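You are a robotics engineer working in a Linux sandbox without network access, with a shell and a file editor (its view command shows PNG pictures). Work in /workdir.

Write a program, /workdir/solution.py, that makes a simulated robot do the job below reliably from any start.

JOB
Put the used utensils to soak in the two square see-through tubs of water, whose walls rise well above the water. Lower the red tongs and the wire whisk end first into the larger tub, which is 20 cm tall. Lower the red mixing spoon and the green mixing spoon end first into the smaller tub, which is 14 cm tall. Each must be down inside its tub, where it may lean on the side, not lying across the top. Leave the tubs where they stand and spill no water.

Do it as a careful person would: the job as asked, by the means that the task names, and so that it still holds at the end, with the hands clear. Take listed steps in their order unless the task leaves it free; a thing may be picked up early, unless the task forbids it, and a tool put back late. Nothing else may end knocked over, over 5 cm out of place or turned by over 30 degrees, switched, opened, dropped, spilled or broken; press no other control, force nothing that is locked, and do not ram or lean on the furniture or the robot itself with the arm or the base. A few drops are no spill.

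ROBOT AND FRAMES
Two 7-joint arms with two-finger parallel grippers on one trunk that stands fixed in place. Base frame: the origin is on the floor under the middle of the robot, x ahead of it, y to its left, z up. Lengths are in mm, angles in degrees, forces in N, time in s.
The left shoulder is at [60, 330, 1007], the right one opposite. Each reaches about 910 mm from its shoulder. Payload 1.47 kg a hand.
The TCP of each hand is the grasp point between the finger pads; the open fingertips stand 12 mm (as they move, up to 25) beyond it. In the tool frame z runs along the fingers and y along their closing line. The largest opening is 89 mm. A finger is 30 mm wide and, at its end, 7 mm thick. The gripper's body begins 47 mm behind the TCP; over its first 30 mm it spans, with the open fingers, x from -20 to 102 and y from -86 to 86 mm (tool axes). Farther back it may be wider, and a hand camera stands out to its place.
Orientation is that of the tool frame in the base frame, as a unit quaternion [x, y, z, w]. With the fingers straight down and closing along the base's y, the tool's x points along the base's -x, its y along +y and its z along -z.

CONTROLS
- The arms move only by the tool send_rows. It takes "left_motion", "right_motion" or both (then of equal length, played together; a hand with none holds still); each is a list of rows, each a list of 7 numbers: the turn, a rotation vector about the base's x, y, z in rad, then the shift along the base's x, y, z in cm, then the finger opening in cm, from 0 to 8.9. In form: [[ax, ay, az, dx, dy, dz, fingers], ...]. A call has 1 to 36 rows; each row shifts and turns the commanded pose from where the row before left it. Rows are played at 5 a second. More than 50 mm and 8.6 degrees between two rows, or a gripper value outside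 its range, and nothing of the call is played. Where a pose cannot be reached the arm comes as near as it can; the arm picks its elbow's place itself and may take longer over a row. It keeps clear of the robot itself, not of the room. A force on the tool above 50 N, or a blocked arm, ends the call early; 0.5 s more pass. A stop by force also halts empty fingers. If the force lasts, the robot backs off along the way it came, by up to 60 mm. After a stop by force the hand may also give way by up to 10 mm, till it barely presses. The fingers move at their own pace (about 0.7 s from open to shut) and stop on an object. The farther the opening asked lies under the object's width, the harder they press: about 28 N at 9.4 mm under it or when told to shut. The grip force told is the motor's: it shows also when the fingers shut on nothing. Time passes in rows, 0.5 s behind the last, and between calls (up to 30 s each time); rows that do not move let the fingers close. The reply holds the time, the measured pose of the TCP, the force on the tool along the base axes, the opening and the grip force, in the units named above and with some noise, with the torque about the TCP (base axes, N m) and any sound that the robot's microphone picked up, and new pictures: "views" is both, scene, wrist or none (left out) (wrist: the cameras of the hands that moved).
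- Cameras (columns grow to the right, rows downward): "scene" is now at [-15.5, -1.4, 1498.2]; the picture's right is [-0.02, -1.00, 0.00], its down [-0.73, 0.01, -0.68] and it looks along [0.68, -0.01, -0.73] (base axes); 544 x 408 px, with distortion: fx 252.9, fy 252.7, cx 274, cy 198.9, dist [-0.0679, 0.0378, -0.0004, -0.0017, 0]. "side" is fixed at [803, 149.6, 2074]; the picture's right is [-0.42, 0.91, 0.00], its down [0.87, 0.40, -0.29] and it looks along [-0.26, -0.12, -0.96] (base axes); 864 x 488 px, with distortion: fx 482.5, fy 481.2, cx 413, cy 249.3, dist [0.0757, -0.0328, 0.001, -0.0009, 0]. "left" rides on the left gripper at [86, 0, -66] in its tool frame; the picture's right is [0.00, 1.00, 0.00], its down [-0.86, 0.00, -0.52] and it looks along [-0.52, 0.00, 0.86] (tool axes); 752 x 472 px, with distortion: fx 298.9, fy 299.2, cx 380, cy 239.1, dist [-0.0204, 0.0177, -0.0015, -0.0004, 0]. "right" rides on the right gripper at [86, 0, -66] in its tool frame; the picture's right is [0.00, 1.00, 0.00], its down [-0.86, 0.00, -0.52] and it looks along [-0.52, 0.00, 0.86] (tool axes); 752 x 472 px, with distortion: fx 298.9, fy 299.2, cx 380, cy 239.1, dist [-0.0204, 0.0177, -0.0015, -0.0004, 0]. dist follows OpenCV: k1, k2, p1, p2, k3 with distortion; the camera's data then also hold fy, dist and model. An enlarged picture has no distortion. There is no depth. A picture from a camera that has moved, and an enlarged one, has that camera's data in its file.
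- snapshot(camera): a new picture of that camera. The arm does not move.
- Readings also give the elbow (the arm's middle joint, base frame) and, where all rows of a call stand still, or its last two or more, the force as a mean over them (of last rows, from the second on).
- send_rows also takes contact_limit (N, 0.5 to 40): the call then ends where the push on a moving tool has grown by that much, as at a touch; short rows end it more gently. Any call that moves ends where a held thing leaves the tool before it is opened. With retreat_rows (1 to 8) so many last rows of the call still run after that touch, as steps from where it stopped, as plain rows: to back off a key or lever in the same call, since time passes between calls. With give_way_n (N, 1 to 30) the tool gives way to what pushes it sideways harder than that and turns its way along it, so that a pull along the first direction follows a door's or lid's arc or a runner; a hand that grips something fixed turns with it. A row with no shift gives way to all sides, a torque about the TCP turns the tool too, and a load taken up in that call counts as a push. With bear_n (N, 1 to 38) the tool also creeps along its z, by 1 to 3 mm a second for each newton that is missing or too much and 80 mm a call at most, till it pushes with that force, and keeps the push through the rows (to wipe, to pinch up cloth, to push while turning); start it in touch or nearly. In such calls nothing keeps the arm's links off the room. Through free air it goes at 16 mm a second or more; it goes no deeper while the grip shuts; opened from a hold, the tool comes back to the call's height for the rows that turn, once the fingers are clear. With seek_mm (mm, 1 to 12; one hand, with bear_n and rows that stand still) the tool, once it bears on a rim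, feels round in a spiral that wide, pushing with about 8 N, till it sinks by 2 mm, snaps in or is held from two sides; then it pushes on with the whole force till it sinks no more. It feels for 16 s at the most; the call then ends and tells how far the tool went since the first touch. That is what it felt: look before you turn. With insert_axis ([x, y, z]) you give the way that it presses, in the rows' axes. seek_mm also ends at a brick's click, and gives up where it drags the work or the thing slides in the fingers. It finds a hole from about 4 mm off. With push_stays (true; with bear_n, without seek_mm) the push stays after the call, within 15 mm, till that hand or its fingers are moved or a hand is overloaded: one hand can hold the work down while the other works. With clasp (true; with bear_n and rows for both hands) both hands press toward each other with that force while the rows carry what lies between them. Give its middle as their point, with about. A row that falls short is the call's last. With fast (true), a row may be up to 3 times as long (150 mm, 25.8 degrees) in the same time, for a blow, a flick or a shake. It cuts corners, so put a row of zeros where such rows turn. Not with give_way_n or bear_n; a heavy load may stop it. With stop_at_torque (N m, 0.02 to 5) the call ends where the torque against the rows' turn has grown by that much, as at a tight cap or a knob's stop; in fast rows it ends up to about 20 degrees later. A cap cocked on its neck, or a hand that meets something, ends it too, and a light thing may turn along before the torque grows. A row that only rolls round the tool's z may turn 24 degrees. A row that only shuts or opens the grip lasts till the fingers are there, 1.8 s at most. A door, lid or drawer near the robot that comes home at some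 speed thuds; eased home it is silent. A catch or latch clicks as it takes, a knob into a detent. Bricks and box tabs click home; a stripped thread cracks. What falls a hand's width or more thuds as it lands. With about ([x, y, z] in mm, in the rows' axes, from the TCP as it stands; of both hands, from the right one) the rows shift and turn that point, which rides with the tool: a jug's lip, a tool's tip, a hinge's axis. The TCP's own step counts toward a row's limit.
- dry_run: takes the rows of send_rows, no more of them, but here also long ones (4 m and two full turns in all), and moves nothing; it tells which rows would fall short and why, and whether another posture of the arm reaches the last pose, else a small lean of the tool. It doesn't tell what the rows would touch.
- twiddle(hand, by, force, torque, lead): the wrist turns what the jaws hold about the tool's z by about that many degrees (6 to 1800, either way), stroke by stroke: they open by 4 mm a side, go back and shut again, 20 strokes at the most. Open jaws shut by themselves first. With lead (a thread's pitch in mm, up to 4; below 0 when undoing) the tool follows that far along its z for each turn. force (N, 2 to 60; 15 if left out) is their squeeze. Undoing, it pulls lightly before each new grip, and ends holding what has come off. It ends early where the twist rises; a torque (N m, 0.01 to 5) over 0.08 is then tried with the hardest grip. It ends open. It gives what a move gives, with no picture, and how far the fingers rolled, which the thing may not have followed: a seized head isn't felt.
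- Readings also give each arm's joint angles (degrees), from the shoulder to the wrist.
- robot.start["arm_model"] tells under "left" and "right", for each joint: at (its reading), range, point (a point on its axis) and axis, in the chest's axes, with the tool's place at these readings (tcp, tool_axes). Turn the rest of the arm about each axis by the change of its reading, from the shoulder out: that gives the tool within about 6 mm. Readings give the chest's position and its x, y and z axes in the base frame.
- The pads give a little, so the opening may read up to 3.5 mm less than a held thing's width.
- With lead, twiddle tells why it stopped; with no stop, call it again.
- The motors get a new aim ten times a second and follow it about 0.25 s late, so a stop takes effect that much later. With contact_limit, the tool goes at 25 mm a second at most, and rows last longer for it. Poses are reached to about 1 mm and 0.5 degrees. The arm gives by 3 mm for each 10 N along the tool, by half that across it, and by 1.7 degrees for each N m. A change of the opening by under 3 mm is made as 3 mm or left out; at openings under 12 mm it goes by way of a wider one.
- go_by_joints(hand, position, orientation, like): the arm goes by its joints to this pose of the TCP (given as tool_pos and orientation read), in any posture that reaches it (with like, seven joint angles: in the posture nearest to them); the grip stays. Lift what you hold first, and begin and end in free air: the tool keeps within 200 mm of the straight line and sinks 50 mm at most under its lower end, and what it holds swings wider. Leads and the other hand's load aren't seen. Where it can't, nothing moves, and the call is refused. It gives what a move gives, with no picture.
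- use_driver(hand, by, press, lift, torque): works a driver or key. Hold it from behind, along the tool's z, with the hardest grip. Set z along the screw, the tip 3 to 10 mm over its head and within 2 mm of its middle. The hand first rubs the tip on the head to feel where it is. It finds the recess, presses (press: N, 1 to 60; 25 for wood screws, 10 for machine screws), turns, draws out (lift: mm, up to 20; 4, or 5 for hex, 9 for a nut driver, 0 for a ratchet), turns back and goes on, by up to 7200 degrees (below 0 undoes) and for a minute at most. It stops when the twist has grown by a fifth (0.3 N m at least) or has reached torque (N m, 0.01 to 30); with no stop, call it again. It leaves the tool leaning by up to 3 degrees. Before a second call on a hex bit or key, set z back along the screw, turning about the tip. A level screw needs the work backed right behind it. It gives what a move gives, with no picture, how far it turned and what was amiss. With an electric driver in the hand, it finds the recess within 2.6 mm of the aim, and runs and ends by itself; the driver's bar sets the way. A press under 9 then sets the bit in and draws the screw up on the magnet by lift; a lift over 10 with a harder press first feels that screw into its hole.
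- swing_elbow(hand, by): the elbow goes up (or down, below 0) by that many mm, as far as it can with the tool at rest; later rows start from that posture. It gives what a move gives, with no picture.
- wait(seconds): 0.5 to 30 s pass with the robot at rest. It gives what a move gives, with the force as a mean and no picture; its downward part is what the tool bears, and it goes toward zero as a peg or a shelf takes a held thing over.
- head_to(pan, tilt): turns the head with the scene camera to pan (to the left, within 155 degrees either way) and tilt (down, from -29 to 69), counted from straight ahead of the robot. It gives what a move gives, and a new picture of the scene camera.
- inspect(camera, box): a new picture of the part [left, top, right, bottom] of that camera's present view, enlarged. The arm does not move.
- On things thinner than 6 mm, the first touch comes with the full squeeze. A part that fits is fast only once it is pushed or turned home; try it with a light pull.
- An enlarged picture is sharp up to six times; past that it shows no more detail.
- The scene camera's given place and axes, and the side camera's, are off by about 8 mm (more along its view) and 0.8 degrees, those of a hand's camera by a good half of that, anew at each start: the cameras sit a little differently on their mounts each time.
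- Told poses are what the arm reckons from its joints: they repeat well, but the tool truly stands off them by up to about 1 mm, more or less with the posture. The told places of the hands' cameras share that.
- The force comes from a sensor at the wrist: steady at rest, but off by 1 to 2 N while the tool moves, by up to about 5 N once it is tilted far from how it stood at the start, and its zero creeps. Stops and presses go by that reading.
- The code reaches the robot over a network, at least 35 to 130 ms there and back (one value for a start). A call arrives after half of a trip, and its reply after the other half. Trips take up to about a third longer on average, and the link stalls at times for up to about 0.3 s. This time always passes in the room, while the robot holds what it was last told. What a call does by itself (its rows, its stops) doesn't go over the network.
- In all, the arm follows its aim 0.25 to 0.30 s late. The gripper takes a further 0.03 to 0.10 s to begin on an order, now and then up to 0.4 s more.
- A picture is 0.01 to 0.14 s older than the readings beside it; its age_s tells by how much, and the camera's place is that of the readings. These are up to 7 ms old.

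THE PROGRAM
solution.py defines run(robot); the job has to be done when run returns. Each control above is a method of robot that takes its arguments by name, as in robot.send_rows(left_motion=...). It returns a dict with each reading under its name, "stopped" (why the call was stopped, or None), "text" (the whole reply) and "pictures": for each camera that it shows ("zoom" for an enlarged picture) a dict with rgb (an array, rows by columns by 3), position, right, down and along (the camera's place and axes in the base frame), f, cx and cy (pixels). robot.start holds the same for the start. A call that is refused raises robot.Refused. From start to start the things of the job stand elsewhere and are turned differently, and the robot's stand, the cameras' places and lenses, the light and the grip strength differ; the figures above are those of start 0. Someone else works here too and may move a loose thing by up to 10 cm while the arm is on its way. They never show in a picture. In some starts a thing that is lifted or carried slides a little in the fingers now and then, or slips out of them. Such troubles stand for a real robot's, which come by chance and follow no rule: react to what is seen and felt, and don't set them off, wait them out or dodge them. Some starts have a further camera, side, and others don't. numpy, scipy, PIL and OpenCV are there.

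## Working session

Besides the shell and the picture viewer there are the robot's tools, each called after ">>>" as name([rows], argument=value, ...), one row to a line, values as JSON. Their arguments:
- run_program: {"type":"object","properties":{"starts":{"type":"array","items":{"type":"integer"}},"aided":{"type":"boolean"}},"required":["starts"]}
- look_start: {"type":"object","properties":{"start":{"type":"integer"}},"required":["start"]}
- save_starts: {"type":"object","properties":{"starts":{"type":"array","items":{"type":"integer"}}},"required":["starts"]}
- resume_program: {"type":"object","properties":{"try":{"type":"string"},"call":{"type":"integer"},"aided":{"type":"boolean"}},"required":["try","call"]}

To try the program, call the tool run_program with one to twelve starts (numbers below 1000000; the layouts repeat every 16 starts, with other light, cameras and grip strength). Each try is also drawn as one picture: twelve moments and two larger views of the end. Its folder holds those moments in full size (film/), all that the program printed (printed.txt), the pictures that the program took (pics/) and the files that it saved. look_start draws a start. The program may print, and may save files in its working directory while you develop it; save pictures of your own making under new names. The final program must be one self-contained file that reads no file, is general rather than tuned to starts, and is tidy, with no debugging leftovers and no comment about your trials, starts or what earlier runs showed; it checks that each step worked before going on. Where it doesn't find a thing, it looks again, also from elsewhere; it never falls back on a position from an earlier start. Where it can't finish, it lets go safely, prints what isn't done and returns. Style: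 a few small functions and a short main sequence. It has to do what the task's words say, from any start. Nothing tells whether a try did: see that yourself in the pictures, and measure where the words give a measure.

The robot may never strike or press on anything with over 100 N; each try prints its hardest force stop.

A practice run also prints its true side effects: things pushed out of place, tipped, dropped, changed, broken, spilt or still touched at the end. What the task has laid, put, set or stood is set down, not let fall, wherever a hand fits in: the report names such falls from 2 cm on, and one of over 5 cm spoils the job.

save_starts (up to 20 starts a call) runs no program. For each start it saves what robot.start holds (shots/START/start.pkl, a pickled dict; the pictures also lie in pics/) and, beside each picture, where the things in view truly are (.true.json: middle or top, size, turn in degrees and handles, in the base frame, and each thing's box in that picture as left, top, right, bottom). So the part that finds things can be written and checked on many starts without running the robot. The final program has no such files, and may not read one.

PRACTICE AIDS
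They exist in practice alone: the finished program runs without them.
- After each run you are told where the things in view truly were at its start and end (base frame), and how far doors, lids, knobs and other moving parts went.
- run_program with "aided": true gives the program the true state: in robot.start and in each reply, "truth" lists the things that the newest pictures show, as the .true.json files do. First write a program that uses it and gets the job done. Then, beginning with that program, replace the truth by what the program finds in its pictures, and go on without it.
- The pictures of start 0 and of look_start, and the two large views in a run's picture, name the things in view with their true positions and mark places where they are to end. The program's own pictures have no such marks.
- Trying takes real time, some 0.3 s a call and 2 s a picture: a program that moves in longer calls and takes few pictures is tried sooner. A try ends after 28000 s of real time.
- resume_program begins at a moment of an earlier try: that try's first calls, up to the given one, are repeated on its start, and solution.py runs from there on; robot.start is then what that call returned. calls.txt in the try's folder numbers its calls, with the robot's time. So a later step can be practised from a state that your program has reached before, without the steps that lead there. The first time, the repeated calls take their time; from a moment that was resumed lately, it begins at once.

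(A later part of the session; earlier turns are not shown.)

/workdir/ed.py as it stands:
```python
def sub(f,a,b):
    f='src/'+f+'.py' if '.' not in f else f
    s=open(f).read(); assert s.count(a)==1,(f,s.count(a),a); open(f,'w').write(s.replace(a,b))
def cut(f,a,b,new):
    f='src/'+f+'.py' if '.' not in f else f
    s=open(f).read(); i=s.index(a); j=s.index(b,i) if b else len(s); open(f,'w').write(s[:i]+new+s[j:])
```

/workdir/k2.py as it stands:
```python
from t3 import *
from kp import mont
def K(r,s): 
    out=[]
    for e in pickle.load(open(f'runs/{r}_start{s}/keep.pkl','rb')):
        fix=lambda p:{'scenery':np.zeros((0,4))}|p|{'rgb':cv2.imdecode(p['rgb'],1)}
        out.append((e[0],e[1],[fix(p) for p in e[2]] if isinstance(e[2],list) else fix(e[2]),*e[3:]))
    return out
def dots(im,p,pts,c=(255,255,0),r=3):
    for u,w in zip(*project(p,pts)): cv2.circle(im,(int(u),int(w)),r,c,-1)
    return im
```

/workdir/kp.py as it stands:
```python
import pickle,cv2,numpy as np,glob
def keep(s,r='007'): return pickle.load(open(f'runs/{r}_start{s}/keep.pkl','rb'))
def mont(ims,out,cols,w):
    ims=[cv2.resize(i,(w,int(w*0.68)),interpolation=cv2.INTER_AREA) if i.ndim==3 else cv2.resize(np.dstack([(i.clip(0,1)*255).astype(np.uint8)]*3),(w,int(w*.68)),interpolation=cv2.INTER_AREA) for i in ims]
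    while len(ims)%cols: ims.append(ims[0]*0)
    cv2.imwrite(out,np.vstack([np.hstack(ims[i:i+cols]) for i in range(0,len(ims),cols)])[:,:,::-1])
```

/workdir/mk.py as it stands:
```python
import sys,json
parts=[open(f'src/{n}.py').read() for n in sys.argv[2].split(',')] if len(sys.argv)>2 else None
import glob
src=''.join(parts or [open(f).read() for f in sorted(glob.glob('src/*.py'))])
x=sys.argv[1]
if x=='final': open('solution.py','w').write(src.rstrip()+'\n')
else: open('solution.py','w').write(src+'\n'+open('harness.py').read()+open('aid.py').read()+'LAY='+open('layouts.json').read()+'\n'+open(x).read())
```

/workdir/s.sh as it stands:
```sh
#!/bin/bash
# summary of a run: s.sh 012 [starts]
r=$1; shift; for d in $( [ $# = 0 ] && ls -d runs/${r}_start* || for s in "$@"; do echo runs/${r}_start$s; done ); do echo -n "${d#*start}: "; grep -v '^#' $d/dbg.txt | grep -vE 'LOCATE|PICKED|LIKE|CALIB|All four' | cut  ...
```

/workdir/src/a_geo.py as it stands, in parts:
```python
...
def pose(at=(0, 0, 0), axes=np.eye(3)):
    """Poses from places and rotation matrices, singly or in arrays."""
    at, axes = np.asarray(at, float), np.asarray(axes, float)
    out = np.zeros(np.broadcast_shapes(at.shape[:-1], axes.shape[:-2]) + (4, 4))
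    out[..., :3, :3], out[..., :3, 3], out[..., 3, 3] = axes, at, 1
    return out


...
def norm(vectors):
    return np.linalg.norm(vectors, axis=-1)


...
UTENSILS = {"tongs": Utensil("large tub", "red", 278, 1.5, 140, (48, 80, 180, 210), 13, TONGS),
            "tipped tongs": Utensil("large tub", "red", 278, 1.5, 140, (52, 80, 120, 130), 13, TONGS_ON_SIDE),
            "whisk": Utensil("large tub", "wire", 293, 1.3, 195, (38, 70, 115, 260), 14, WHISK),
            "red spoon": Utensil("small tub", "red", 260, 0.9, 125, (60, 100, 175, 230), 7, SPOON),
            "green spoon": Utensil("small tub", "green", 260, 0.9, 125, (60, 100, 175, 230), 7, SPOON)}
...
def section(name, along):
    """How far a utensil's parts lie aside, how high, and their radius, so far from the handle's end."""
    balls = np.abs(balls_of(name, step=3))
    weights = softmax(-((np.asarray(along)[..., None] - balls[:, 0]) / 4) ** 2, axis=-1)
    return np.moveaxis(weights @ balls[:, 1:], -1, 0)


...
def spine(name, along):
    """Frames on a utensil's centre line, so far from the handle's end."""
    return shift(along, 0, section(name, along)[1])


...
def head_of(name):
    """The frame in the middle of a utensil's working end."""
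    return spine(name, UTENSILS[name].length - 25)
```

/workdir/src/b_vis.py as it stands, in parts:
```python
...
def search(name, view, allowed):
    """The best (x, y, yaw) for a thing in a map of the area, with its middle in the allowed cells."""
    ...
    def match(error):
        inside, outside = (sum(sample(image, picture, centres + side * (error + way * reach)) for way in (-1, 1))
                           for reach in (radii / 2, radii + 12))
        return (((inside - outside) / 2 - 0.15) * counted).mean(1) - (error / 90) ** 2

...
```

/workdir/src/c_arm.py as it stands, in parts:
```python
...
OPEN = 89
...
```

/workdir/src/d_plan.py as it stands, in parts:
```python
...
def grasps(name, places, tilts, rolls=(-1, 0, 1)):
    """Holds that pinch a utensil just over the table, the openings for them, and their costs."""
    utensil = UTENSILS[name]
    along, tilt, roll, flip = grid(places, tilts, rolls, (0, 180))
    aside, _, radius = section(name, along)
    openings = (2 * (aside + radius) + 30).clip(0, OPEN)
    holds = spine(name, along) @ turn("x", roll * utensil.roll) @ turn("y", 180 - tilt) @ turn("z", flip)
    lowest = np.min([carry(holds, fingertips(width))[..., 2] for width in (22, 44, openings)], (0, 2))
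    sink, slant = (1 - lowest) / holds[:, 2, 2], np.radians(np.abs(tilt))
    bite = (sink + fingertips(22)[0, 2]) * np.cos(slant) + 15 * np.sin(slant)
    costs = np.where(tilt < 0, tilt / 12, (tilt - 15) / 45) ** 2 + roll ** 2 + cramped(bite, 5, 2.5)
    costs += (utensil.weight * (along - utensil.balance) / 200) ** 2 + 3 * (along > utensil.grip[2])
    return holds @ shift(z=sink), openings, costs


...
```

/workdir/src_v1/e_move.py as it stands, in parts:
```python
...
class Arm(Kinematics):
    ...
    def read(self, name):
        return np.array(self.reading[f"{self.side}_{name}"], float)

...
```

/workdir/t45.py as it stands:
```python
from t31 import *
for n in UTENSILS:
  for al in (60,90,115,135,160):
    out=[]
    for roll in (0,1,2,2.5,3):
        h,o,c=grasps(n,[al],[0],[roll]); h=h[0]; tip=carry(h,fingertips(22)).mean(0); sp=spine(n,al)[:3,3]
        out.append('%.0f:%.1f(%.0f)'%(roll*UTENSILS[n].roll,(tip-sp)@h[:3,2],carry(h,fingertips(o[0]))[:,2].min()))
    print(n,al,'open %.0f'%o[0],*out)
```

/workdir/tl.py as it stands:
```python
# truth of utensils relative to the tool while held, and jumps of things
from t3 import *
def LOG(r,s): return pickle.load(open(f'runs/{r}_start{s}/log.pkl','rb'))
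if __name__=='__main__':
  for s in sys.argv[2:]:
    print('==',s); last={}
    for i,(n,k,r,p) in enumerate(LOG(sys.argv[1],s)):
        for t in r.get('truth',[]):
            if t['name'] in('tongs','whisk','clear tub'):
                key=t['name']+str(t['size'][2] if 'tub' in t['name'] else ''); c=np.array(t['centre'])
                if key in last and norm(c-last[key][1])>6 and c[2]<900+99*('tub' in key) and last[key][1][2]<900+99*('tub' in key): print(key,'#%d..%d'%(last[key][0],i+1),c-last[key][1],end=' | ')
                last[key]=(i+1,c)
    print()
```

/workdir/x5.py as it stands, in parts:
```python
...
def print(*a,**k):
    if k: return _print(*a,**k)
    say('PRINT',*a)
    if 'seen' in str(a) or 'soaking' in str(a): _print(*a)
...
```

```bash
cd /workdir && for s in 132 134 135 137 139 142; do echo "== $s"; grep -v '^#' runs/024_start$s/dbg.txt | awk '/PLAN.* to \[/{c=4} c>0&&!/LOCATE|LIKE/{printf "%s |", substr($0,5,90); c--; if(/AT /||c==0){c=0; print ""}}' | sed 's/ spoon//g; s/table [0-9.]*//; s/PLAN //; s/PICKED [a-z]* //'; done; ./s.sh 024 | sed -E 's/AT [a-z ]+\[[^]]*\] -?[0-9]+ //g' | cut -c1-330
```

```text
== 132
tongs left slide 2.6 s186 t0 r0 front to [663. 246. 853.] -20 |w 10.2  |AT tongs [666. 248. 860.] -21 |
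whisk left slide 3.0 s205 t15 r0 front to [681. 471. 860.] 28 |w 52.5  |AT tongs [665. 249. 860.] -21 |
red right slide 1.2 s210 t15 r0 back to [ 498. -217.  860.] -74 |w 45.1  |AT red [ 490. -208.  861.] -86 |
green right slide 1.2 s197 t23 r0 front to [ 699. -357.  861.] 43 |w 11.5  |AT red [ 491. -208.  861.] -86 |
== 134
tongs left slide 2.8 s198 t-7 r-13 front to [592. 203. 861.] 25 |w 10.4  |AT tongs [594. 204. 860.] 25 |
whisk left slide 6.0 s162 t15 r-34 back to [808. 356. 860.] 95 |PRINT the fingers missed the whisk |AT tongs [595. 203. 860.] 25 |
red right slide 1.2 s210 t23 r0 front to [ 590. -290.  861.] -46 |w 44.8  |AT red [ 591. -291.  860.] -46 |
green right slide 1.3 s198 t15 r0 back to [ 535. -376.  860.] 127 |w 44.8  |AT red [ 592. -291.  860.] -46 |
== 135
tongs left slide 2.7 s199 t15 r0 back to [725. 207. 860.] -84 |w 10.0  |AT tongs [726. 207. 860.] -85 |
whisk left slide 4.1 s202 t15 r-25 front to [722. 414. 860.] 20 |w 45.6  |AT tongs [726. 208. 860.] -85 |
red right slide 1.3 s197 t23 r0 front to [ 632. -291.  860.] 38 |w 11.6  |AT red [ 634. -291.  860.] 39 |
green right slide 1.5 s196 t30 r0 front to [ 779. -377.  860.] 13 |w 11.6  |AT red [ 633. -288.  860.] 39 |
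== 137
tongs left slide 4.0 s198 t0 r-23 front to [617. 229. 857.] -27 |PRINT the fingers missed the tongs |AT tongs [582. 188. 857.] -7 |
whisk left slide 3.8 s202 t23 r-25 front to [704. 307. 857.] -23 |w 44.8  |AT tongs [584. 188. 861.] -7 |
red right slide 1.3 s196 t30 r0 front to [ 746. -199.  861.] 83 |w 11.5  |AT red [ 752. -198.  860.] 82 |
green right slide 1.2 s210 t7 r0 front to [ 583. -412.  860.] 49 |w 45.2  |AT red [ 743. -197.  860.] 82 |
== 139
tongs left slide 3.1 s186 t0 r0 front to [619. 260. 862.] -15 |w 10.3  |AT tongs [618. 263. 860.] -15 |
whisk left slide 3.8 s240 t15 r-25 front to [613. 469. 860.] 110 |w 55.2  |AT tongs [619. 263. 859.] -15 |
green right slide 1.2 s197 t23 r0 back to [ 463. -343.  860.] 157 |PRINT the fingers did not come down on the beside the green |AT red [ 514. -219.  860.] -3 |
== 142
tongs left slide 2.7 s185 t23 r-13 front to [570. 386. 857.] -30 |w 10.9  |AT tongs [570. 384. 860.] -30 |
whisk left slide 3.7 s202 t15 r25 back to [543. 573. 860.] -71 |w 44.8  |AT tongs [570. 385. 860.] -30 |
red right slide 2.6 s210 t15 r7 front to [ 587. -194.  861.] 2 |w 44.5  |AT red [ 563. -189.  860.] 4 |
green right slide 1.6 s198 t15 r0 back to [ 666. -249.  860.] -176 |w 44.8  |AT red [ 564. -190.  860.] 4 |
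132: | to/l slide 2.6 | wh/l slide 3.0 | to/l 1.7 H-2 D+1 T | wh/l 2.2 H-2 D+28 H-0 !! there is no way down into the tub T | wh/l 2.4 SLIP21 T | wh/l 2.8 H-4 L H-4 D-2 T | re/r slide 1.2 | gr/r slide 1.2 | re/r 0.2 H-0 D-6 T | gr/r 1.0 H-2 D-4 T | 1434 
134: | to/l slide 2.8 | wh/l slide 6.0 !! the fingers missed the whisk | to/l 1.6 H0 D-1 T | wh/l slide 3.8 | wh/l 2.5 H-2 D-4 T | re/r slide 1.2 | gr/r slide 1.3 | re/r 0.1 H-6 L H-6 D-6 T | gr/r 0.7 H2 D-0 T | 1310 
135: | to/l slide 2.7 | wh/l slide 4.1 | to/l 1.7 H-0 D+8 T | wh/l slide 2.4 | wh/l 3.1 H2 D+0 T | re/r slide 1.3 | gr/r slide 1.5 | re/r 0.2 H-2 D+3 T | gr/r 0.6 H-2 D+4 T | 1282 
137: | to/l slide 4.0 !! the fingers missed the tongs | wh/l slide 3.8 | to/r 2.6 H0 D+4 T | wh/l 2.0 SLIP36 F | wh/l slide 4.5 | wh/l 1.7 H-8 L H-8 D-3 T | re/r slide 1.3 | gr/r slide 1.2 LOST small tub | re/r 0.3 H-6 L H-4 D+1 T | gr/r 0.4 H2 D+3 T | 1385 
139: | to/l slide 3.1 | wh/l slide 3.8 | to/l 2.1 H-8 L H-8 D+4 T | wh/l 1.8 H-2 D-4 T | gr/r slide 1.2 !! the fingers did not come down on the table beside the green | re/l 0.4 H2 D-1 T | gr/r 0.4 H-6 L H-4 D-7 T | 1099 
142: | to/l slide 2.7 | wh/l slide 3.7 | to/l 1.3 H-8 L H-8 D+2 T | wh/l 1.7 SLIP23 F | wh/l slide 1.9 | wh/l 1.8 H-6 L H-8 D-1 T | re/r slide 2.6 | gr/r slide 1.6 | re/l 0.4 SLIP17 F | re/r 0.9 H2 D-1 T | gr/r 0.9 H0 D-4 T | 1435 
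```

```bash
cd /workdir && grep -A16 'PLAN whisk left slide 6.0' runs/024_start134/dbg.txt | cut -c1-130 | tail -9; grep 'LOCATE whisk 1' runs/024_start134/dbg.txt | head -5; python3 - <<'E'
import re,glob,numpy as np
from collections import defaultdict
R=defaultdict(list)
for f in sorted(glob.glob('runs/0[12][0-9]_*/dbg.txt')):
    if int(f[5:8])<14: continue
    L=[l for l in open(f) if not l.startswith('#')]; bad=False
    for l in L:
        if 'PLAN' in l: bad=False
        if 'PRINT' in l: bad=True
        m=re.search(r'SOAKING (.*) (True|False) \[ *(\S+)\. +(\S+)\. *\]',l)
        if m: R[bad,m[1]].append((int(m[3]),int(m[4]),f[5:18]))
for k,v in sorted(R.items()):
    v=sorted(v,key=lambda x:min(x[:2]) if not k[0] else -x[0]-x[1])
    print(k,len(v),[x[:2] for x in v[:9]])
E
```

```text
#77 send_rows left t=177.5 p=[795.3, 379.4, 900.0] F=[0.4, 0.0, -0.1] T=[0.02, -0.03, 0.02] w=56.4/0.1 q=[-2, 37, -1, 89, -33, 23,
#78 send_rows left t=178.3 p=[794.0, 379.4, 900.9] F=[0.4, 0.0, -0.7] T=[0.03, -0.02, 0.02] w=56.4/0.1 q=[-2, 37, -1, 89, -33, 23,
#79 snapshot {'camera': 'left'}
#80 send_rows left t=180.0 p=[793.8, 378.7, 901.0] F=[0.4, -0.1, -0.6] T=[0.04, 0.01, 0.03] w=0.0/19.5 q=[-2, 37, 0, 89, -33, 23, 
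    PRINT the fingers missed the whisk
#81 send_rows left t=181.7 p=[793.8, 378.8, 901.0] F=[0.3, -0.1, -0.7] T=[0.05, -0.02, 0.03] w=57.2/0.1 q=[-2, 37, 0, 89, -33, 23,
#82 send_rows left t=183.6 p=[727.5, 380.8, 1000.8] F=[0.3, -0.1, -0.7] T=[0.06, -0.01, 0.05] w=57.2/0.0 q=[-5, 17, 3, 103, -29, 2
#83 go_by_joints left t=185.5 p=[559.5, 496.3, 1019.1] F=[0.4, -0.1, -0.7] T=[-0.01, 0.03, -0.02] w=57.2/0.2 q=[-31, 12, 2, 96, 25
#84 go_by_joints left t=187.4 p=[448.3, 477.5, 1301.6] F=[0.8, -0.4, -1.7] T=[-0.23, -0.07, -0.08] w=57.2/0.1 q=[-52, 6, -5, 90, 8
    LOCATE whisk 1 score 0.95 shown 1.00 err 0 5 0
    LOCATE whisk 1 score 0.93 shown 1.00 err 0 6 0
    LOCATE whisk 1 score 0.92 shown 1.00 err 0 4 0
    LOCATE whisk 1 score 0.94 shown 1.00 err 44 -81 -7
    LOCATE whisk 1 score 0.96 shown 1.00 err 43 -78 -6
(False, 'green spoon') 39 [(40, -9), (27, -2), (53, 2), (3, 28), (49, 4), (57, 12), (33, 15), (17, 29), (75, 19)]
(False, 'red spoon') 42 [(57, 2), (38, 2), (36, 12), (66, 13), (65, 13), (16, 23), (18, 52), (22, 30), (24, 71)]
(False, 'tongs') 42 [(53, -16), (38, -14), (41, -13), (-13, 34), (25, -4), (-3, 41), (3, 24), (42, 3), (5, 26)]
(False, 'whisk') 41 [(7, 77), (76, 7), (68, 9), (9, 58), (70, 28), (32, 54), (64, 33), (33, 49), (69, 35)]
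(True, 'green spoon') 5 [(-15, -4), (-10, -9), (-15, -6), (-15, -6), (-15, -15)]
(True, 'red spoon') 5 [(-15, -7), (-11, -15), (-14, -15), (-15, -15), (-15, -15)]
(True, 'tipped tongs') 2 [(-1, -15), (-11, -15)]
(True, 'tongs') 7 [(5, -15), (-15, 2), (-15, -6), (-8, -15), (-15, -8), (-15, -9), (-15, -15)]
(True, 'whisk') 21 [(43, -12), (-14, 43), (-15, 39), (-3, 13), (-15, 24), (-15, 23), (-15, 22), (4, 1), (9, -8)]
```

```bash
cd /workdir && python3 - <<'E'
from ed import *
sub('d_plan','''    aside, _, radius = section(name, along)
    openings = (2 * (aside + radius) + 30).clip(0, OPEN)
''','''    aside, _, radius = section(name, along + np.c_[[-15, 15]])
    openings = (2 * (aside + radius).max(0) + 28).clip(0, OPEN)
''')
sub('d_plan','''+ 15 * np.sin(slant)
''','''+ 15 * np.sin(slant)
    bite -= aside.mean(0) * np.sin(np.radians(np.abs(roll) * utensil.roll))
''')
E
python3 t45.py | head -4; python3 t20.py "range(0,24)" | tr '\n' ';'; python3 mk.py x5.py
```

```text
tongs 60 open 59 0:14.0(5) 13:9.2(2) 26:1.7(1) 32:-2.7(1) 39:-7.6(1)
tongs 90 open 65 0:14.0(6) 13:9.2(2) 26:1.5(1) 32:-3.3(1) 39:-8.8(1)
tongs 115 open 70 0:14.0(8) 13:9.2(3) 26:1.6(1) 32:-3.7(1) 39:-9.6(1)
tongs 135 open 75 0:14.0(9) 13:9.2(4) 26:1.8(1) 32:-3.8(1) 39:-10.1(1)
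0 green soak 3.0 m4;1 whisk slide 2.4 m4;2 green soak 1.8 m4;3 green slide 1.2 m4;4 red s soak 0.2 m4;5 red s soak 0.4 m4;6 whisk slide 2.7 m4;7 green soak 1.3 m4;8 red s soak 2.8 m4;9 whisk soak 2.0 m4;10 green slide 0.6 m4;11 tongs slide 0.9 m4;12 red s soak 0.3 m4;13 green slide 0.6 m4;14 tongs slide 15.3 m4 [774. 268.] yaw 152 room 38/38;15 green slide 16.3 m4 [ 905. -223.] yaw -160 room 86/65;16 red s soak 1.9 m4;17 red s soak 2.1 m4;18 green slide 0.7 m4;19 red s soak 1.6 m4;20 green soak 0.7 m4;21 whisk slide 2.5 m4;22 green soak 0.7 m4;23 tongs slide 2.7 m4;
```

>>> run_program(starts=[144,145,147,149,150,152,154,156,157,159,160,163], aided=true)

```text
start 144: the program ran to its end; ended at 418 s after 219 calls; force stops 0; side effects: none; picture: runs/025_start144/film.png
truly, at the start (base frame, mm): tongs middle [579.0, 345.0, 875.0], turned -99.0 degrees; whisk middle [818.0, 303.0, 888.0], turned -97.0 degrees; mixing spoon middle [614.0, -317.0, 869.0], turned 6.0 degrees; mixing spoon middle [506.0, -435.0, 868.0], turned 12.0 degrees; clear tub middle [516.0, 52.0, 960.0], turned -9.0 degrees
truly, at the end (base frame, mm): tongs middle [511.0, 0.0, 999.0], turned 76.0 degrees; tub top [516.0, 52.0, 864.0], turned -9.0 degrees; whisk middle [562.0, 95.0, 1007.0], turned -150.0 degrees; mixing spoon middle [855.0, -174.0, 958.0], turned 112.0 degrees; mixing spoon middle [832.0, -189.0, 963.0], turned 101.0 degrees
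All four utensils are soaking.

start 145: the program ran to its end; ended at 592 s after 272 calls; force stops 0; side effects: none; picture: runs/025_start145/film.png
truly, at the start (base frame, mm): tongs middle [581.0, 179.0, 875.0], turned 109.0 degrees; whisk middle [599.0, 552.0, 888.0], turned -120.0 degrees; mixing spoon middle [671.0, -236.0, 869.0], turned -2.0 degrees; mixing spoon middle [599.0, -388.0, 869.0], turned -23.0 degrees; clear tub middle [535.0, -98.0, 930.0], turned -21.0 degrees
truly, at the end (base frame, mm): tongs middle [808.0, 29.0, 998.0], turned 104.0 degrees; whisk middle [750.0, 79.0, 1009.0], turned -68.0 degrees; mixing spoon middle [559.0, -88.0, 953.0], turned -148.0 degrees; mixing spoon middle [525.0, -72.0, 953.0], turned -56.0 degrees
All four utensils are soaking.

start 147: the program ran to its end; ended at 428 s after 219 calls; force stops 0; side effects: none; picture: runs/025_start147/film.png
truly, at the start (base frame, mm): tongs middle [811.0, 196.0, 875.0], turned 1.0 degrees; whisk middle [666.0, 436.0, 888.0], turned -74.0 degrees; mixing spoon middle [610.0, -290.0, 869.0], turned 0.0 degrees; mixing spoon middle [635.0, -425.0, 869.0], turned -150.0 degrees; clear tub middle [538.0, 62.0, 960.0], turned 79.0 degrees
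truly, at the end (base frame, mm): tongs middle [594.0, 74.0, 998.0], turned -170.0 degrees; whisk middle [554.0, 15.0, 998.0], turned 127.0 degrees; mixing spoon middle [831.0, -213.0, 957.0], turned -6.0 degrees; mixing spoon middle [883.0, -190.0, 951.0], turned -159.0 degrees
All four utensils are soaking.

start 149: the program ran to its end; ended at 428 s after 211 calls; force stops 0; side effects: none; picture: runs/025_start149/film.png
truly, at the start (base frame, mm): tongs middle [671.0, 261.0, 875.0], turned 177.0 degrees; whisk middle [607.0, 464.0, 888.0], turned -81.0 degrees; mixing spoon middle [508.0, -246.0, 868.0], turned 0.0 degrees; mixing spoon middle [728.0, -321.0, 869.0], turned 92.0 degrees; clear tub middle [582.0, -102.0, 930.0], turned 110.0 degrees; clear tub middle [654.0, 131.0, 960.0], turned 179.0 degrees
truly, at the end (base frame, mm): tongs middle [675.0, 71.0, 998.0], turned 135.0 degrees; whisk middle [670.0, 140.0, 995.0], turned -168.0 degrees; mixing spoon middle [575.0, -123.0, 951.0], turned 69.0 degrees; mixing spoon middle [533.0, -101.0, 978.0], turned 26.0 degrees
All four utensils are soaking.

start 150: the program ran to its end; ended at 425 s after 219 calls; force stops 0; side effects: none; picture: runs/025_start150/film.png
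truly, at the start (base frame, mm): tongs middle [493.0, 119.0, 875.0], turned 80.0 degrees; whisk middle [806.0, 364.0, 888.0], turned 88.0 degrees; mixing spoon middle [560.0, -290.0, 869.0], turned 0.0 degrees; mixing spoon middle [578.0, -434.0, 869.0], turned 168.0 degrees
truly, at the end (base frame, mm): tongs middle [701.0, 67.0, 999.0], turned -178.0 degrees; whisk middle [590.0, 87.0, 1003.0], turned -30.0 degrees; mixing spoon middle [786.0, -264.0, 961.0], turned 22.0 degrees; mixing spoon middle [809.0, -191.0, 957.0], turned -134.0 degrees
All four utensils are soaking.

start 152: the program ran to its end; ended at 490 s after 239 calls; force stops 0; side effects: none; picture: runs/025_start152/film.png
truly, at the start (base frame, mm): tongs middle [663.0, 343.0, 875.0], turned -6.0 degrees; whisk middle [687.0, 481.0, 888.0], turned -161.0 degrees; mixing spoon middle [668.0, -215.0, 869.0], turned -4.0 degrees; mixing spoon middle [664.0, -320.0, 869.0], turned -163.0 degrees; clear tub middle [636.0, 149.0, 960.0], turned 94.0 degrees
truly, at the end (base frame, mm): tongs middle [589.0, 197.0, 998.0], turned -83.0 degrees; whisk middle [576.0, 133.0, 1005.0], turned 4.0 degrees; mixing spoon middle [650.0, -61.0, 952.0], turned 148.0 degrees; mixing spoon middle [655.0, -31.0, 954.0], turned -124.0 degrees
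All four utensils are soaking.

start 154: the program ran to its end; ended at 472 s after 235 calls; force stops 0; side effects: none; picture: runs/025_start154/film.png
truly, at the start (base frame, mm): tongs middle [652.0, 233.0, 875.0], turned 3.0 degrees; whisk middle [653.0, 533.0, 888.0], turned 36.0 degrees; mixing spoon middle [512.0, -344.0, 869.0], turned 174.0 degrees; mixing spoon middle [533.0, -474.0, 869.0], turned -3.0 degrees; clear tub middle [478.0, 78.0, 960.0], turned -82.0 degrees; clear tub middle [577.0, -198.0, 930.0], turned 69.0 degrees
truly, at the end (base frame, mm): tongs middle [530.0, 66.0, 1007.0], turned -133.0 degrees; whisk middle [458.0, 114.0, 993.0], turned -97.0 degrees; mixing spoon middle [604.0, -235.0, 960.0], turned 83.0 degrees; mixing spoon middle [588.0, -213.0, 953.0], turned 116.0 degrees
All four utensils are soaking.

start 156: the program ran to its end; ended at 530 s after 263 calls; force stops 0; side effects: none; picture: runs/025_start156/film.png
truly, at the start (base frame, mm): tongs middle [645.0, 274.0, 875.0], turned 0.0 degrees; whisk middle [645.0, 400.0, 888.0], turned -156.0 degrees; mixing spoon middle [589.0, -253.0, 869.0], turned -171.0 degrees; mixing spoon middle [690.0, -386.0, 869.0], turned 24.0 degrees
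truly, at the end (base frame, mm): tongs middle [722.0, 98.0, 999.0], turned -37.0 degrees; whisk middle [754.0, 153.0, 988.0], turned -42.0 degrees; mixing spoon middle [810.0, -117.0, 957.0], turned -45.0 degrees; mixing spoon middle [868.0, -130.0, 951.0], turned 161.0 degrees
All four utensils are soaking.

start 157: the program ran to its end; ended at 525 s after 275 calls; force stops 0; side effects: none; picture: runs/025_start157/film.png
truly, at the start (base frame, mm): tongs middle [587.0, 309.0, 875.0], turned -172.0 degrees; whisk middle [550.0, 645.0, 888.0], turned -98.0 degrees; mixing spoon middle [532.0, -80.0, 869.0], turned 85.0 degrees; mixing spoon middle [762.0, -303.0, 869.0], turned 177.0 degrees
truly, at the end (base frame, mm): tongs middle [657.0, 174.0, 989.0], turned -82.0 degrees; whisk middle [667.0, 91.0, 1027.0], turned 63.0 degrees; mixing spoon middle [653.0, -58.0, 951.0], turned 54.0 degrees; mixing spoon middle [688.0, -71.0, 957.0], turned 152.0 degrees
All four utensils are soaking.

start 159: the program ran to its end; ended at 374 s after 182 calls; force stops 0; side effects: none; picture: runs/025_start159/film.png
truly, at the start (base frame, mm): tongs middle [624.0, 263.0, 875.0], turned 12.0 degrees; whisk middle [549.0, 592.0, 888.0], turned 150.0 degrees; mixing spoon middle [624.0, -244.0, 869.0], turned 0.0 degrees; mixing spoon middle [639.0, -388.0, 869.0], turned 28.0 degrees; clear tub middle [630.0, 100.0, 960.0], turned -90.0 degrees
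truly, at the end (base frame, mm): tongs middle [682.0, 62.0, 998.0], turned 179.0 degrees; whisk middle [651.0, 141.0, 997.0], turned -174.0 degrees; mixing spoon middle [778.0, -110.0, 955.0], turned 16.0 degrees; mixing spoon middle [780.0, -56.0, 960.0], turned -97.0 degrees
All four utensils are soaking.

start 160: the program ran to its end; ended at 484 s after 265 calls; force stops 0; side effects: spatula on the floor; picture: runs/025_start160/film.png
truly, at the start (base frame, mm): tongs middle [579.0, 345.0, 875.0], turned -99.0 degrees; whisk middle [818.0, 303.0, 888.0], turned -97.0 degrees; mixing spoon middle [614.0, -317.0, 869.0], turned 6.0 degrees; mixing spoon middle [506.0, -435.0, 868.0], turned 12.0 degrees; clear tub middle [516.0, 52.0, 960.0], turned -9.0 degrees
truly, at the end (base frame, mm): tongs middle [467.0, 81.0, 989.0], turned -85.0 degrees; whisk middle [503.0, 16.0, 990.0], turned 31.0 degrees; mixing spoon middle [811.0, -155.0, 960.0], turned 15.0 degrees; mixing spoon middle [1036.0, -784.0, 8.0], turned -63.0 degrees
no green spoon to be seen on the table
Not seen in their tubs: green spoon

start 163: the program ran to its end; ended at 819 s after 420 calls; force stops 0; side effects: none; picture: runs/025_start163/film.png
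truly, at the start (base frame, mm): tongs middle [811.0, 196.0, 875.0], turned 1.0 degrees; whisk middle [666.0, 436.0, 888.0], turned -74.0 degrees; mixing spoon middle [610.0, -290.0, 869.0], turned 0.0 degrees; mixing spoon middle [635.0, -425.0, 869.0], turned -150.0 degrees; clear tub middle [538.0, 62.0, 960.0], turned 79.0 degrees
truly, at the end (base frame, mm): tongs middle [583.0, 16.0, 998.0], turned 171.0 degrees; whisk middle [518.0, 85.0, 1009.0], turned -116.0 degrees; mixing spoon middle [842.0, -207.0, 951.0], turned 13.0 degrees; mixing spoon middle [872.0, -175.0, 956.0], turned -145.0 degrees
All four utensils are soaking.
```

```bash
cd /workdir; ./s.sh 025 | cut -c1-420; grep -A22 'PLAN green' runs/025_start160/dbg.txt | cut -c1-200 | tail -14
```

```text
144: | to/l 0.7 H-0 D+7 T | wh/l slide 2.3 | wh/l 2.0 H-6 L H-6 D-2 T | re/r 0.6 H4 L H2 D-4 T | gr/r 1.3 H-2 D-1 T | 1155 
145: | to/l slide 1.5 !! the fingers missed the tongs | to/l slide 1.8 | to/l 2.2 H0 D+7 T | wh/l slide 1.7 | wh/l 1.7 H0 D-6 T | re/r 2.2 H-0 D-1 T | gr/r 0.5 H2 D-2 T | 1556 
147: | to/l slide 2.1 | to/l 2.2 H-0 D+12 T | wh/l 1.5 H2 D+5 T | re/r 0.7 H2 D+3 T | gr/r 1.6 H-2 D-4 T | 1247 
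149: | wh/l 2.3 H-6 L H-4 D-5 T | to/l slide 2.4 | to/l 2.9 H-0 D+3 T | re/l 0.7 H-2 D-2 T | gr/r 1.7 H-0 D-1 T | 1246 
150: | to/r 1.3 H0 D+7 T | wh/l slide 2.1 | wh/l 1.7 H2 D-3 T | re/r 0.7 H-4 D-0 T | gr/r 0.4 H-0 D-1 T | 1129 
152: | to/l 2.3 H4 L H4,5 D+3 T | wh/l slide 2.0 !! the fingers missed the whisk | wh/l slide 2.6 | wh/l 2.3 H0,5 D+3 T | re/r 0.5 H8 L H8 D-4 T | gr/r 0.5 H-2 D-4 T | 1293 
154: | to/l slide 1.0 | to/l 1.9 H-0 D-2 T | wh/l 1.9 H2 D+23 H2 L H2 D+124 H2 L H2 D-1 T | re/r 1.8 H0 D+2 T | gr/r 1.4 H-0 D+1 T | 1304 
156: | to/l 2.8 H-0 D+8 T | wh/l slide 2.6 | wh/l 2.6 H-4 L H-6 D+87 H-8 !! there is no way down into the tub T | wh/l 2.6 H-2 D-2 T | re/r 0.4 H-0 D-4 T | gr/r 1.2 H-0 D-0 T | 1424 
157: | to/l 1.7 H-0 D+10 T | wh/l slide 2.0 | wh/l 1.8 H-4 L H-6 D+54 H-6 L H-6 D+13 T | re/r 0.3 H-0 D-1 T | gr/r slide 1.1 | gr/r 0.3 SLIP6 F | gr/r 0.3 H-4 L H-4 D+0 T | 1333 
159: | to/l 1.4 H0 D+5 T | wh/l 2.3 H-2 D+2 T | re/r 0.2 H0 D-3 T | gr/r 0.6 H-4 L H-4 D-6 T | 1058 
160: | to/l 0.7 H-10 L H-8 D+13 T | wh/l slide 2.6 | wh/l 2.0 H-2 D-0 T | re/r 0.6 H4 D-8 T | gr/r 1.2 SLIP15 F !! no green to be seen on the table !! Not seen in their tubs: green | 1260 
163: | to/l slide 1.3 | to/l 1.5 H-0 D+8 T | wh/l 1.8 SLIP28 F | wh/l slide 3.3 | wh/l 2.7 SLIP11 F | wh/l 2.8 SLIP15 F | wh/l slide 2.1 | wh/l 1.7 H4 L H4 D-1 T | re/r 0.5 H4 D-3 T | gr/r 0.9 H-0 D+40 H-8 L H-8 D+2 T | 1836 
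#204 send_rows right t=396.6 p=[432.7, -451.3, 900.2] F=[-0.3, -0.1, 0.6] T=[0.02, -0.04, -0.01] w=47.3/0.0 q=[-31, -15, 11, 147, 13, 40, 139]
#205 send_rows right t=398.9 p=[433.1, -452.1, 885.1] F=[-0.3, -0.1, 0.7] T=[0.01, -0.03, -0.01] w=47.3/0.0 q=[-31, -14, 11, 148, 13, 38, 139] STOP stopped in row 9 (right hand): the force on the tool
#206 send_rows right t=399.8 p=[432.9, -450.9, 888.2] F=[-0.5, -0.1, 0.5] T=[0.01, -0.06, -0.01] w=47.3/0.0 q=[-31, -14, 11, 148, 13, 38, 139]
#207 snapshot {'camera': 'right'}
#208 send_rows right t=401.6 p=[433.0, -451.0, 888.3] F=[-0.7, 0.0, 0.6] T=[0.01, -0.04, -0.01] w=21.6/27.5 q=[-31, -14, 11, 148, 13, 38, 139]
    PICKED green spoon w 21.6 table 859.8
#209 send_rows right t=409.6 p=[615.7, -457.1, 1272.8] F=[-0.1, -0.4, 0.2] T=[0.16, 0.02, 0.01] w=21.6/28.1 q=[-15, 8, 26, 80, -64, 87, 86]
#210 send_rows right t=413.1 p=[708.2, -298.4, 1286.6] F=[-0.2, 0.0, 1.2] T=[0.12, 0.1, 0.0] w=0.0/22.8 q=[-8, 11, 31, 82, -77, 66, 69] STOP stopped in row 15 (right hand): the held thing left the too
    PRINT the right hand did not get there: stopped in row 15 (right hand): the held thing left the tool; the commanded pose is now the measured one
#211 send_rows right t=414.8 p=[708.6, -298.4, 1286.3] F=[-0.1, 0.0, 1.0] T=[0.1, 0.08, -0.01] w=47.5/0.2 q=[-8, 11, 31, 82, -77, 66, 69] heard=thud, thud, thud
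#212 send_rows right t=415.6 p=[708.6, -298.5, 1286.4] F=[-0.2, -0.1, 1.0] T=[0.11, 0.08, 0.01] w=47.5/0.0 q=[-8, 11, 31, 82, -77, 66, 69]
#213 go_by_joints right t=418.4 p=[722.2, -370.7, 1275.1] F=[-0.3, -0.1, 0.9] T=[0.05, 0.06, 0.01] w=47.5/0.0 q=[-26, 10, 32, 77, -33, 51, 21] dq=3
#214 go_by_joints right t=420.6 p=[512.3, -336.2, 1385.5] F=[-0.5, 0.0, 0.5] T=[-0.02, -0.01, -0.02] w=47.5/0.1 q=[-24, -13, 5, 76, 35, 87, -44] dq=2
#215 go_by_joints right t=422.7 p=[448.4, -477.4, 1301.8] F=[-0.7, 0.0, 1.1] T=[-0.17, 0.05, -0.09] w=47.5/0.0 q=[-46, 6, -11, 90, 81, 128, -104] dq=11
```

View /workdir/runs/025_start160/film.png

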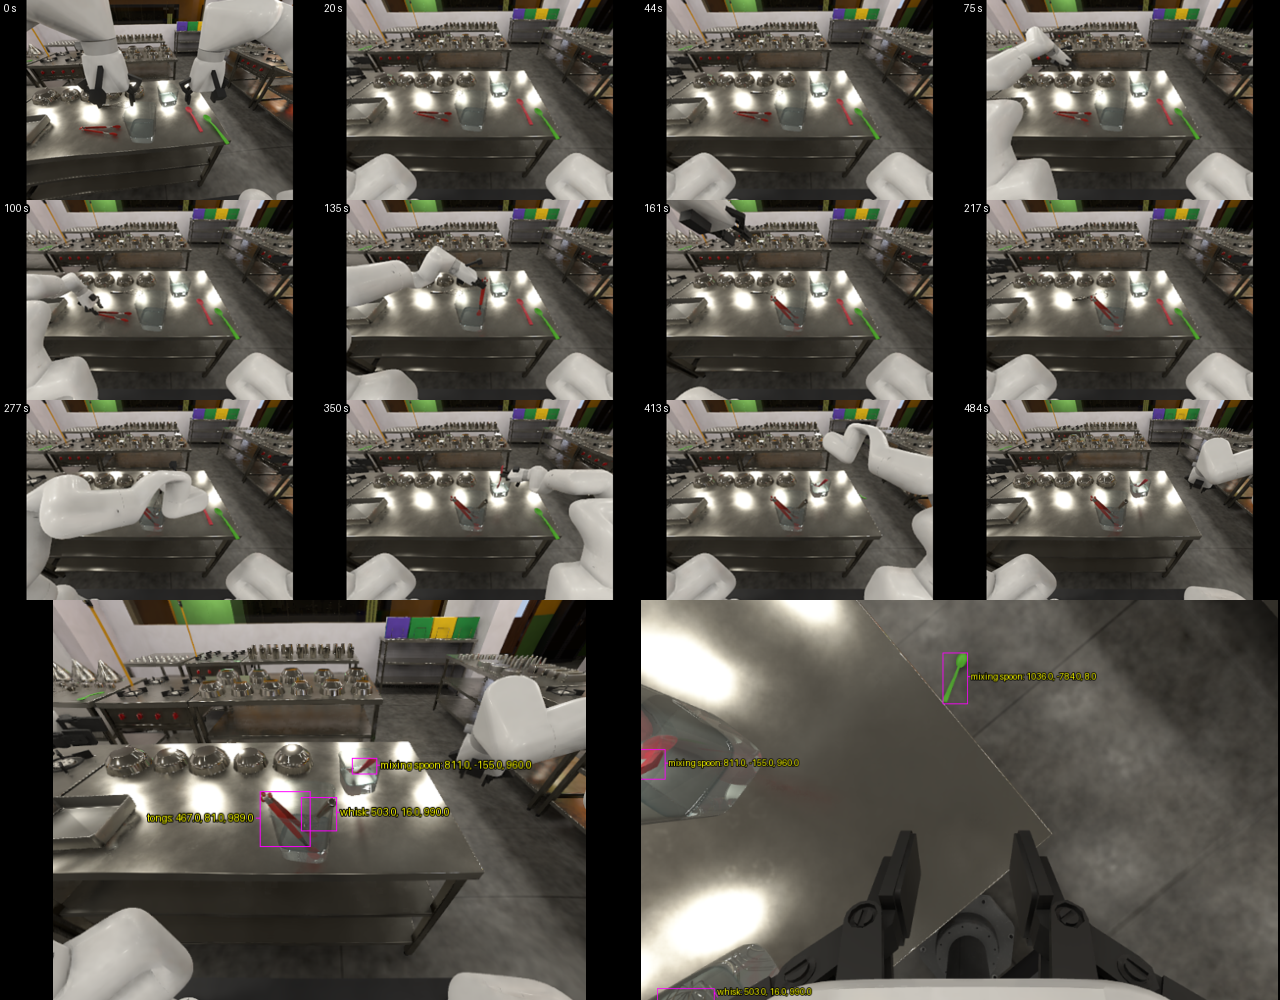

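```bash
cd /workdir && cat > t53.py <<'E'
from k2 import *
from tl import LOG
import re,os
rows=[]
for d in sorted(glob.glob('runs/0[12][0-9]_start*')):
    r,s=d[5:8],int(d[14:])
    if int(r)<12 or not os.path.exists(d+'/log.pkl'): continue
    txt=open(d+'/dbg.txt').read()
    if 'held thing' not in txt and 'held t' not in txt: continue
    L=LOG(r,s); plan=None
    for l in txt.split('\n'):
        m=re.search(r'PLAN (.*) (left|right) (\w+) \S+ s(\d+) t(\S+) r(\S+) (\w+)',l)
        if m: plan=m
        m=re.match(r'#(\d+) send_rows (\w+).*STOP.*held t',l)
        if m and plan:
            i=int(m[1])-1; rep=L[i][2]; h=m[2]; name=plan[1]
            T=pose(rep[h+'_tool_pos'],Rotation.from_quat(rep[h+'_orientation']).as_matrix())
            H=grasps(name,[float(plan[4])],[float(plan[5])],[float(plan[6])/UTENSILS[name].roll])[0]
            H=[x for x in H if (x[0,0]<0)==(plan[7]=='back')][0]; F=T@np.linalg.inv(H)
            head=(F@head_of(name))[:3,3]; com=(F@spine(name,UTENSILS[name].balance))[:3,3]
            key='mixing spoon' if 'spoon' in name else name.split()[-1]; end=None
            for x in L[i+3:]:
                c=[t for t in x[2].get('truth') or [] if t['name']==key and 'centre' in t]
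                if 'spoon' in name and len(c)<2 and not(len(c)==1 and c[0]['centre'][2]<100): continue
                if 'spoon' in name: c=[min(c,key=lambda t:t['centre'][2]+norm(t['centre'][:2]-com[:2])*.1)]
                if c: end=np.array(c[0]['centre']); break
            rows.append((key,head[2]-860,'%s %s %-11s %s head z %3.0f at %s lean %2.0f -> %s moved %s'%(r,s,name,plan[3],head[2]-860,head[:2],np.degrees(np.arccos(-F[2,0])),end,end is not None and '%.0f'%norm(end[:2]-com[:2]))))
for x in sorted(rows): print(x[2])
E
python3 t53.py
```

```text
024 142 red spoon   slide head z  23 at [ 675. -192.] lean 90 -> [ 565. -188.  869.] moved 5
024 132 red spoon   slide head z  24 at [ 524. -318.] lean 90 -> [ 490. -206.  869.] moved 8
012 82 red spoon   tub head z  31 at [ 455. -179.] lean 82 -> [ 565. -191.  869.] moved 6
025 157 green spoon tub head z  31 at [ 796. -112.] lean 86 -> [ 767. -213.  869.] moved 10
013 88 red spoon   tub head z  32 at [ 773. -222.] lean 89 -> [ 664. -216.  869.] moved 5
013 88 red spoon   tub head z  34 at [ 772. -218.] lean 81 -> [ 664. -259.  869.] moved 7
014 104 red spoon   tub head z  34 at [ 779. -219.] lean 71 -> [ 664. -319.  869.] moved 51
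024 142 red spoon   tub head z  37 at [ 669. -183.] lean 49 -> [ 664. -259.  869.] moved 69
013 88 red spoon   tub head z  87 at [ 777. -221.] lean 90 -> [ 664. -217.  869.] moved 5
020 130 green spoon slide head z  90 at [ 748. -274.] lean 90 -> [ 838. -238.  868.] moved 16
012 82 green spoon tub head z 203 at [ 624. -268.] lean 12 -> [ 754. -147.  869.] moved 157
019 111 green spoon tub head z 204 at [ 739. -310.] lean 15 -> [  922. -1482.     8.] moved 1162
020 130 green spoon tub head z 205 at [ 651. -140.] lean 12 -> [ 856. -229.  868.] moved 204
012 82 green spoon tub head z 235 at [ 641. -339.] lean 66 -> [ 564. -245.  869.] moved 40
025 160 green spoon tub head z 253 at [ 674. -330.] lean 17 -> [1036. -784.    8.] moved 576
013 97 red spoon   tub head z 304 at [ 755. -228.] lean 20 -> [871. -45. 869.] moved 183
017 101 tipped tongs slide head z 120 at [691. 368.] lean 90 -> [793. 471. 875.] moved 68
014 101 tongs       tub head z 145 at [648. 322.] lean 16 -> [727. 513. 897.] moved 184
020 122 tipped tongs tub head z 180 at [694. 183.] lean 16 -> [662. 351. 880.] moved 191
020 122 tongs       tub head z 243 at [705. 253.] lean 24 -> [715. 199. 875.] moved 93
020 122 tongs       tub head z 269 at [667. 125.] lean 10 -> [675. -18. 868.] moved 152
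020 126 whisk       tub head z  28 at [598. 496.] lean 67 -> [570. 621. 888.] moved 59
025 163 whisk       tub head z  31 at [700. 287.] lean 58 -> [710. 419. 888.] moved 68
020 131 whisk       tub head z  33 at [700. 321.] lean 63 -> [693. 451. 888.] moved 64
020 131 whisk       tub head z  33 at [882. 276.] lean 69 -> [842. 401. 884.] moved 62
024 132 whisk       tub head z  33 at [837. 481.] lean 59 -> [734. 383. 888.] moved 79
021 128 whisk       tub head z  33 at [787. 117.] lean 55 -> [797. 249. 888.] moved 71
013 88 whisk       tub head z  33 at [782. 286.] lean 79 -> [733. 396. 888.] moved 48
020 131 whisk       tub head z  33 at [892. 290.] lean 33 -> [934. 450. 884.] moved 127
014 101 whisk       tub head z  34 at [629. 340.] lean 66 -> [623. 478. 888.] moved 69
024 142 whisk       tub head z  34 at [580. 457.] lean 52 -> [661. 584. 884.] moved 91
014 98 whisk       tub head z  35 at [579. 324.] lean 51 -> [718. 390. 888.] moved 98
014 103 whisk       tub head z  35 at [830. 442.] lean 61 -> [772. 315. 888.] moved 75
020 122 whisk       tub head z  37 at [754. 609.] lean 56 -> [732. 469. 888.] moved 79
014 104 whisk       tub head z  37 at [757. 264.] lean 24 -> [852. 412. 884.] moved 144
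020 131 whisk       tub head z  37 at [766. 243.] lean 35 -> [831. 388. 884.] moved 117
013 89 whisk       tub head z  38 at [836. 307.] lean 33 -> [771. 180. 884.] moved 105
025 163 whisk       tub head z  38 at [703. 318.] lean  7 -> [867. 425. 888.] moved 182
024 137 whisk       tub head z  40 at [812. 257.] lean 34 -> [876. 405. 884.] moved 123
024 132 whisk       slide head z 110 at [806. 542.] lean 90 -> [712. 468. 884.] moved 59
025 163 whisk       tub head z 169 at [702. 296.] lean  9 -> [761. 486. 878.] moved 204
023 131 whisk       tub head z 210 at [854. 159.] lean 10 -> [689.  71. 884.] moved 193
012 82 whisk       tub head z 211 at [599. 536.] lean  9 -> [443. 640. 873.] moved 180
020 131 whisk       tub head z 313 at [691. 304.] lean 15 -> [871. 451. 884.] moved 237
```

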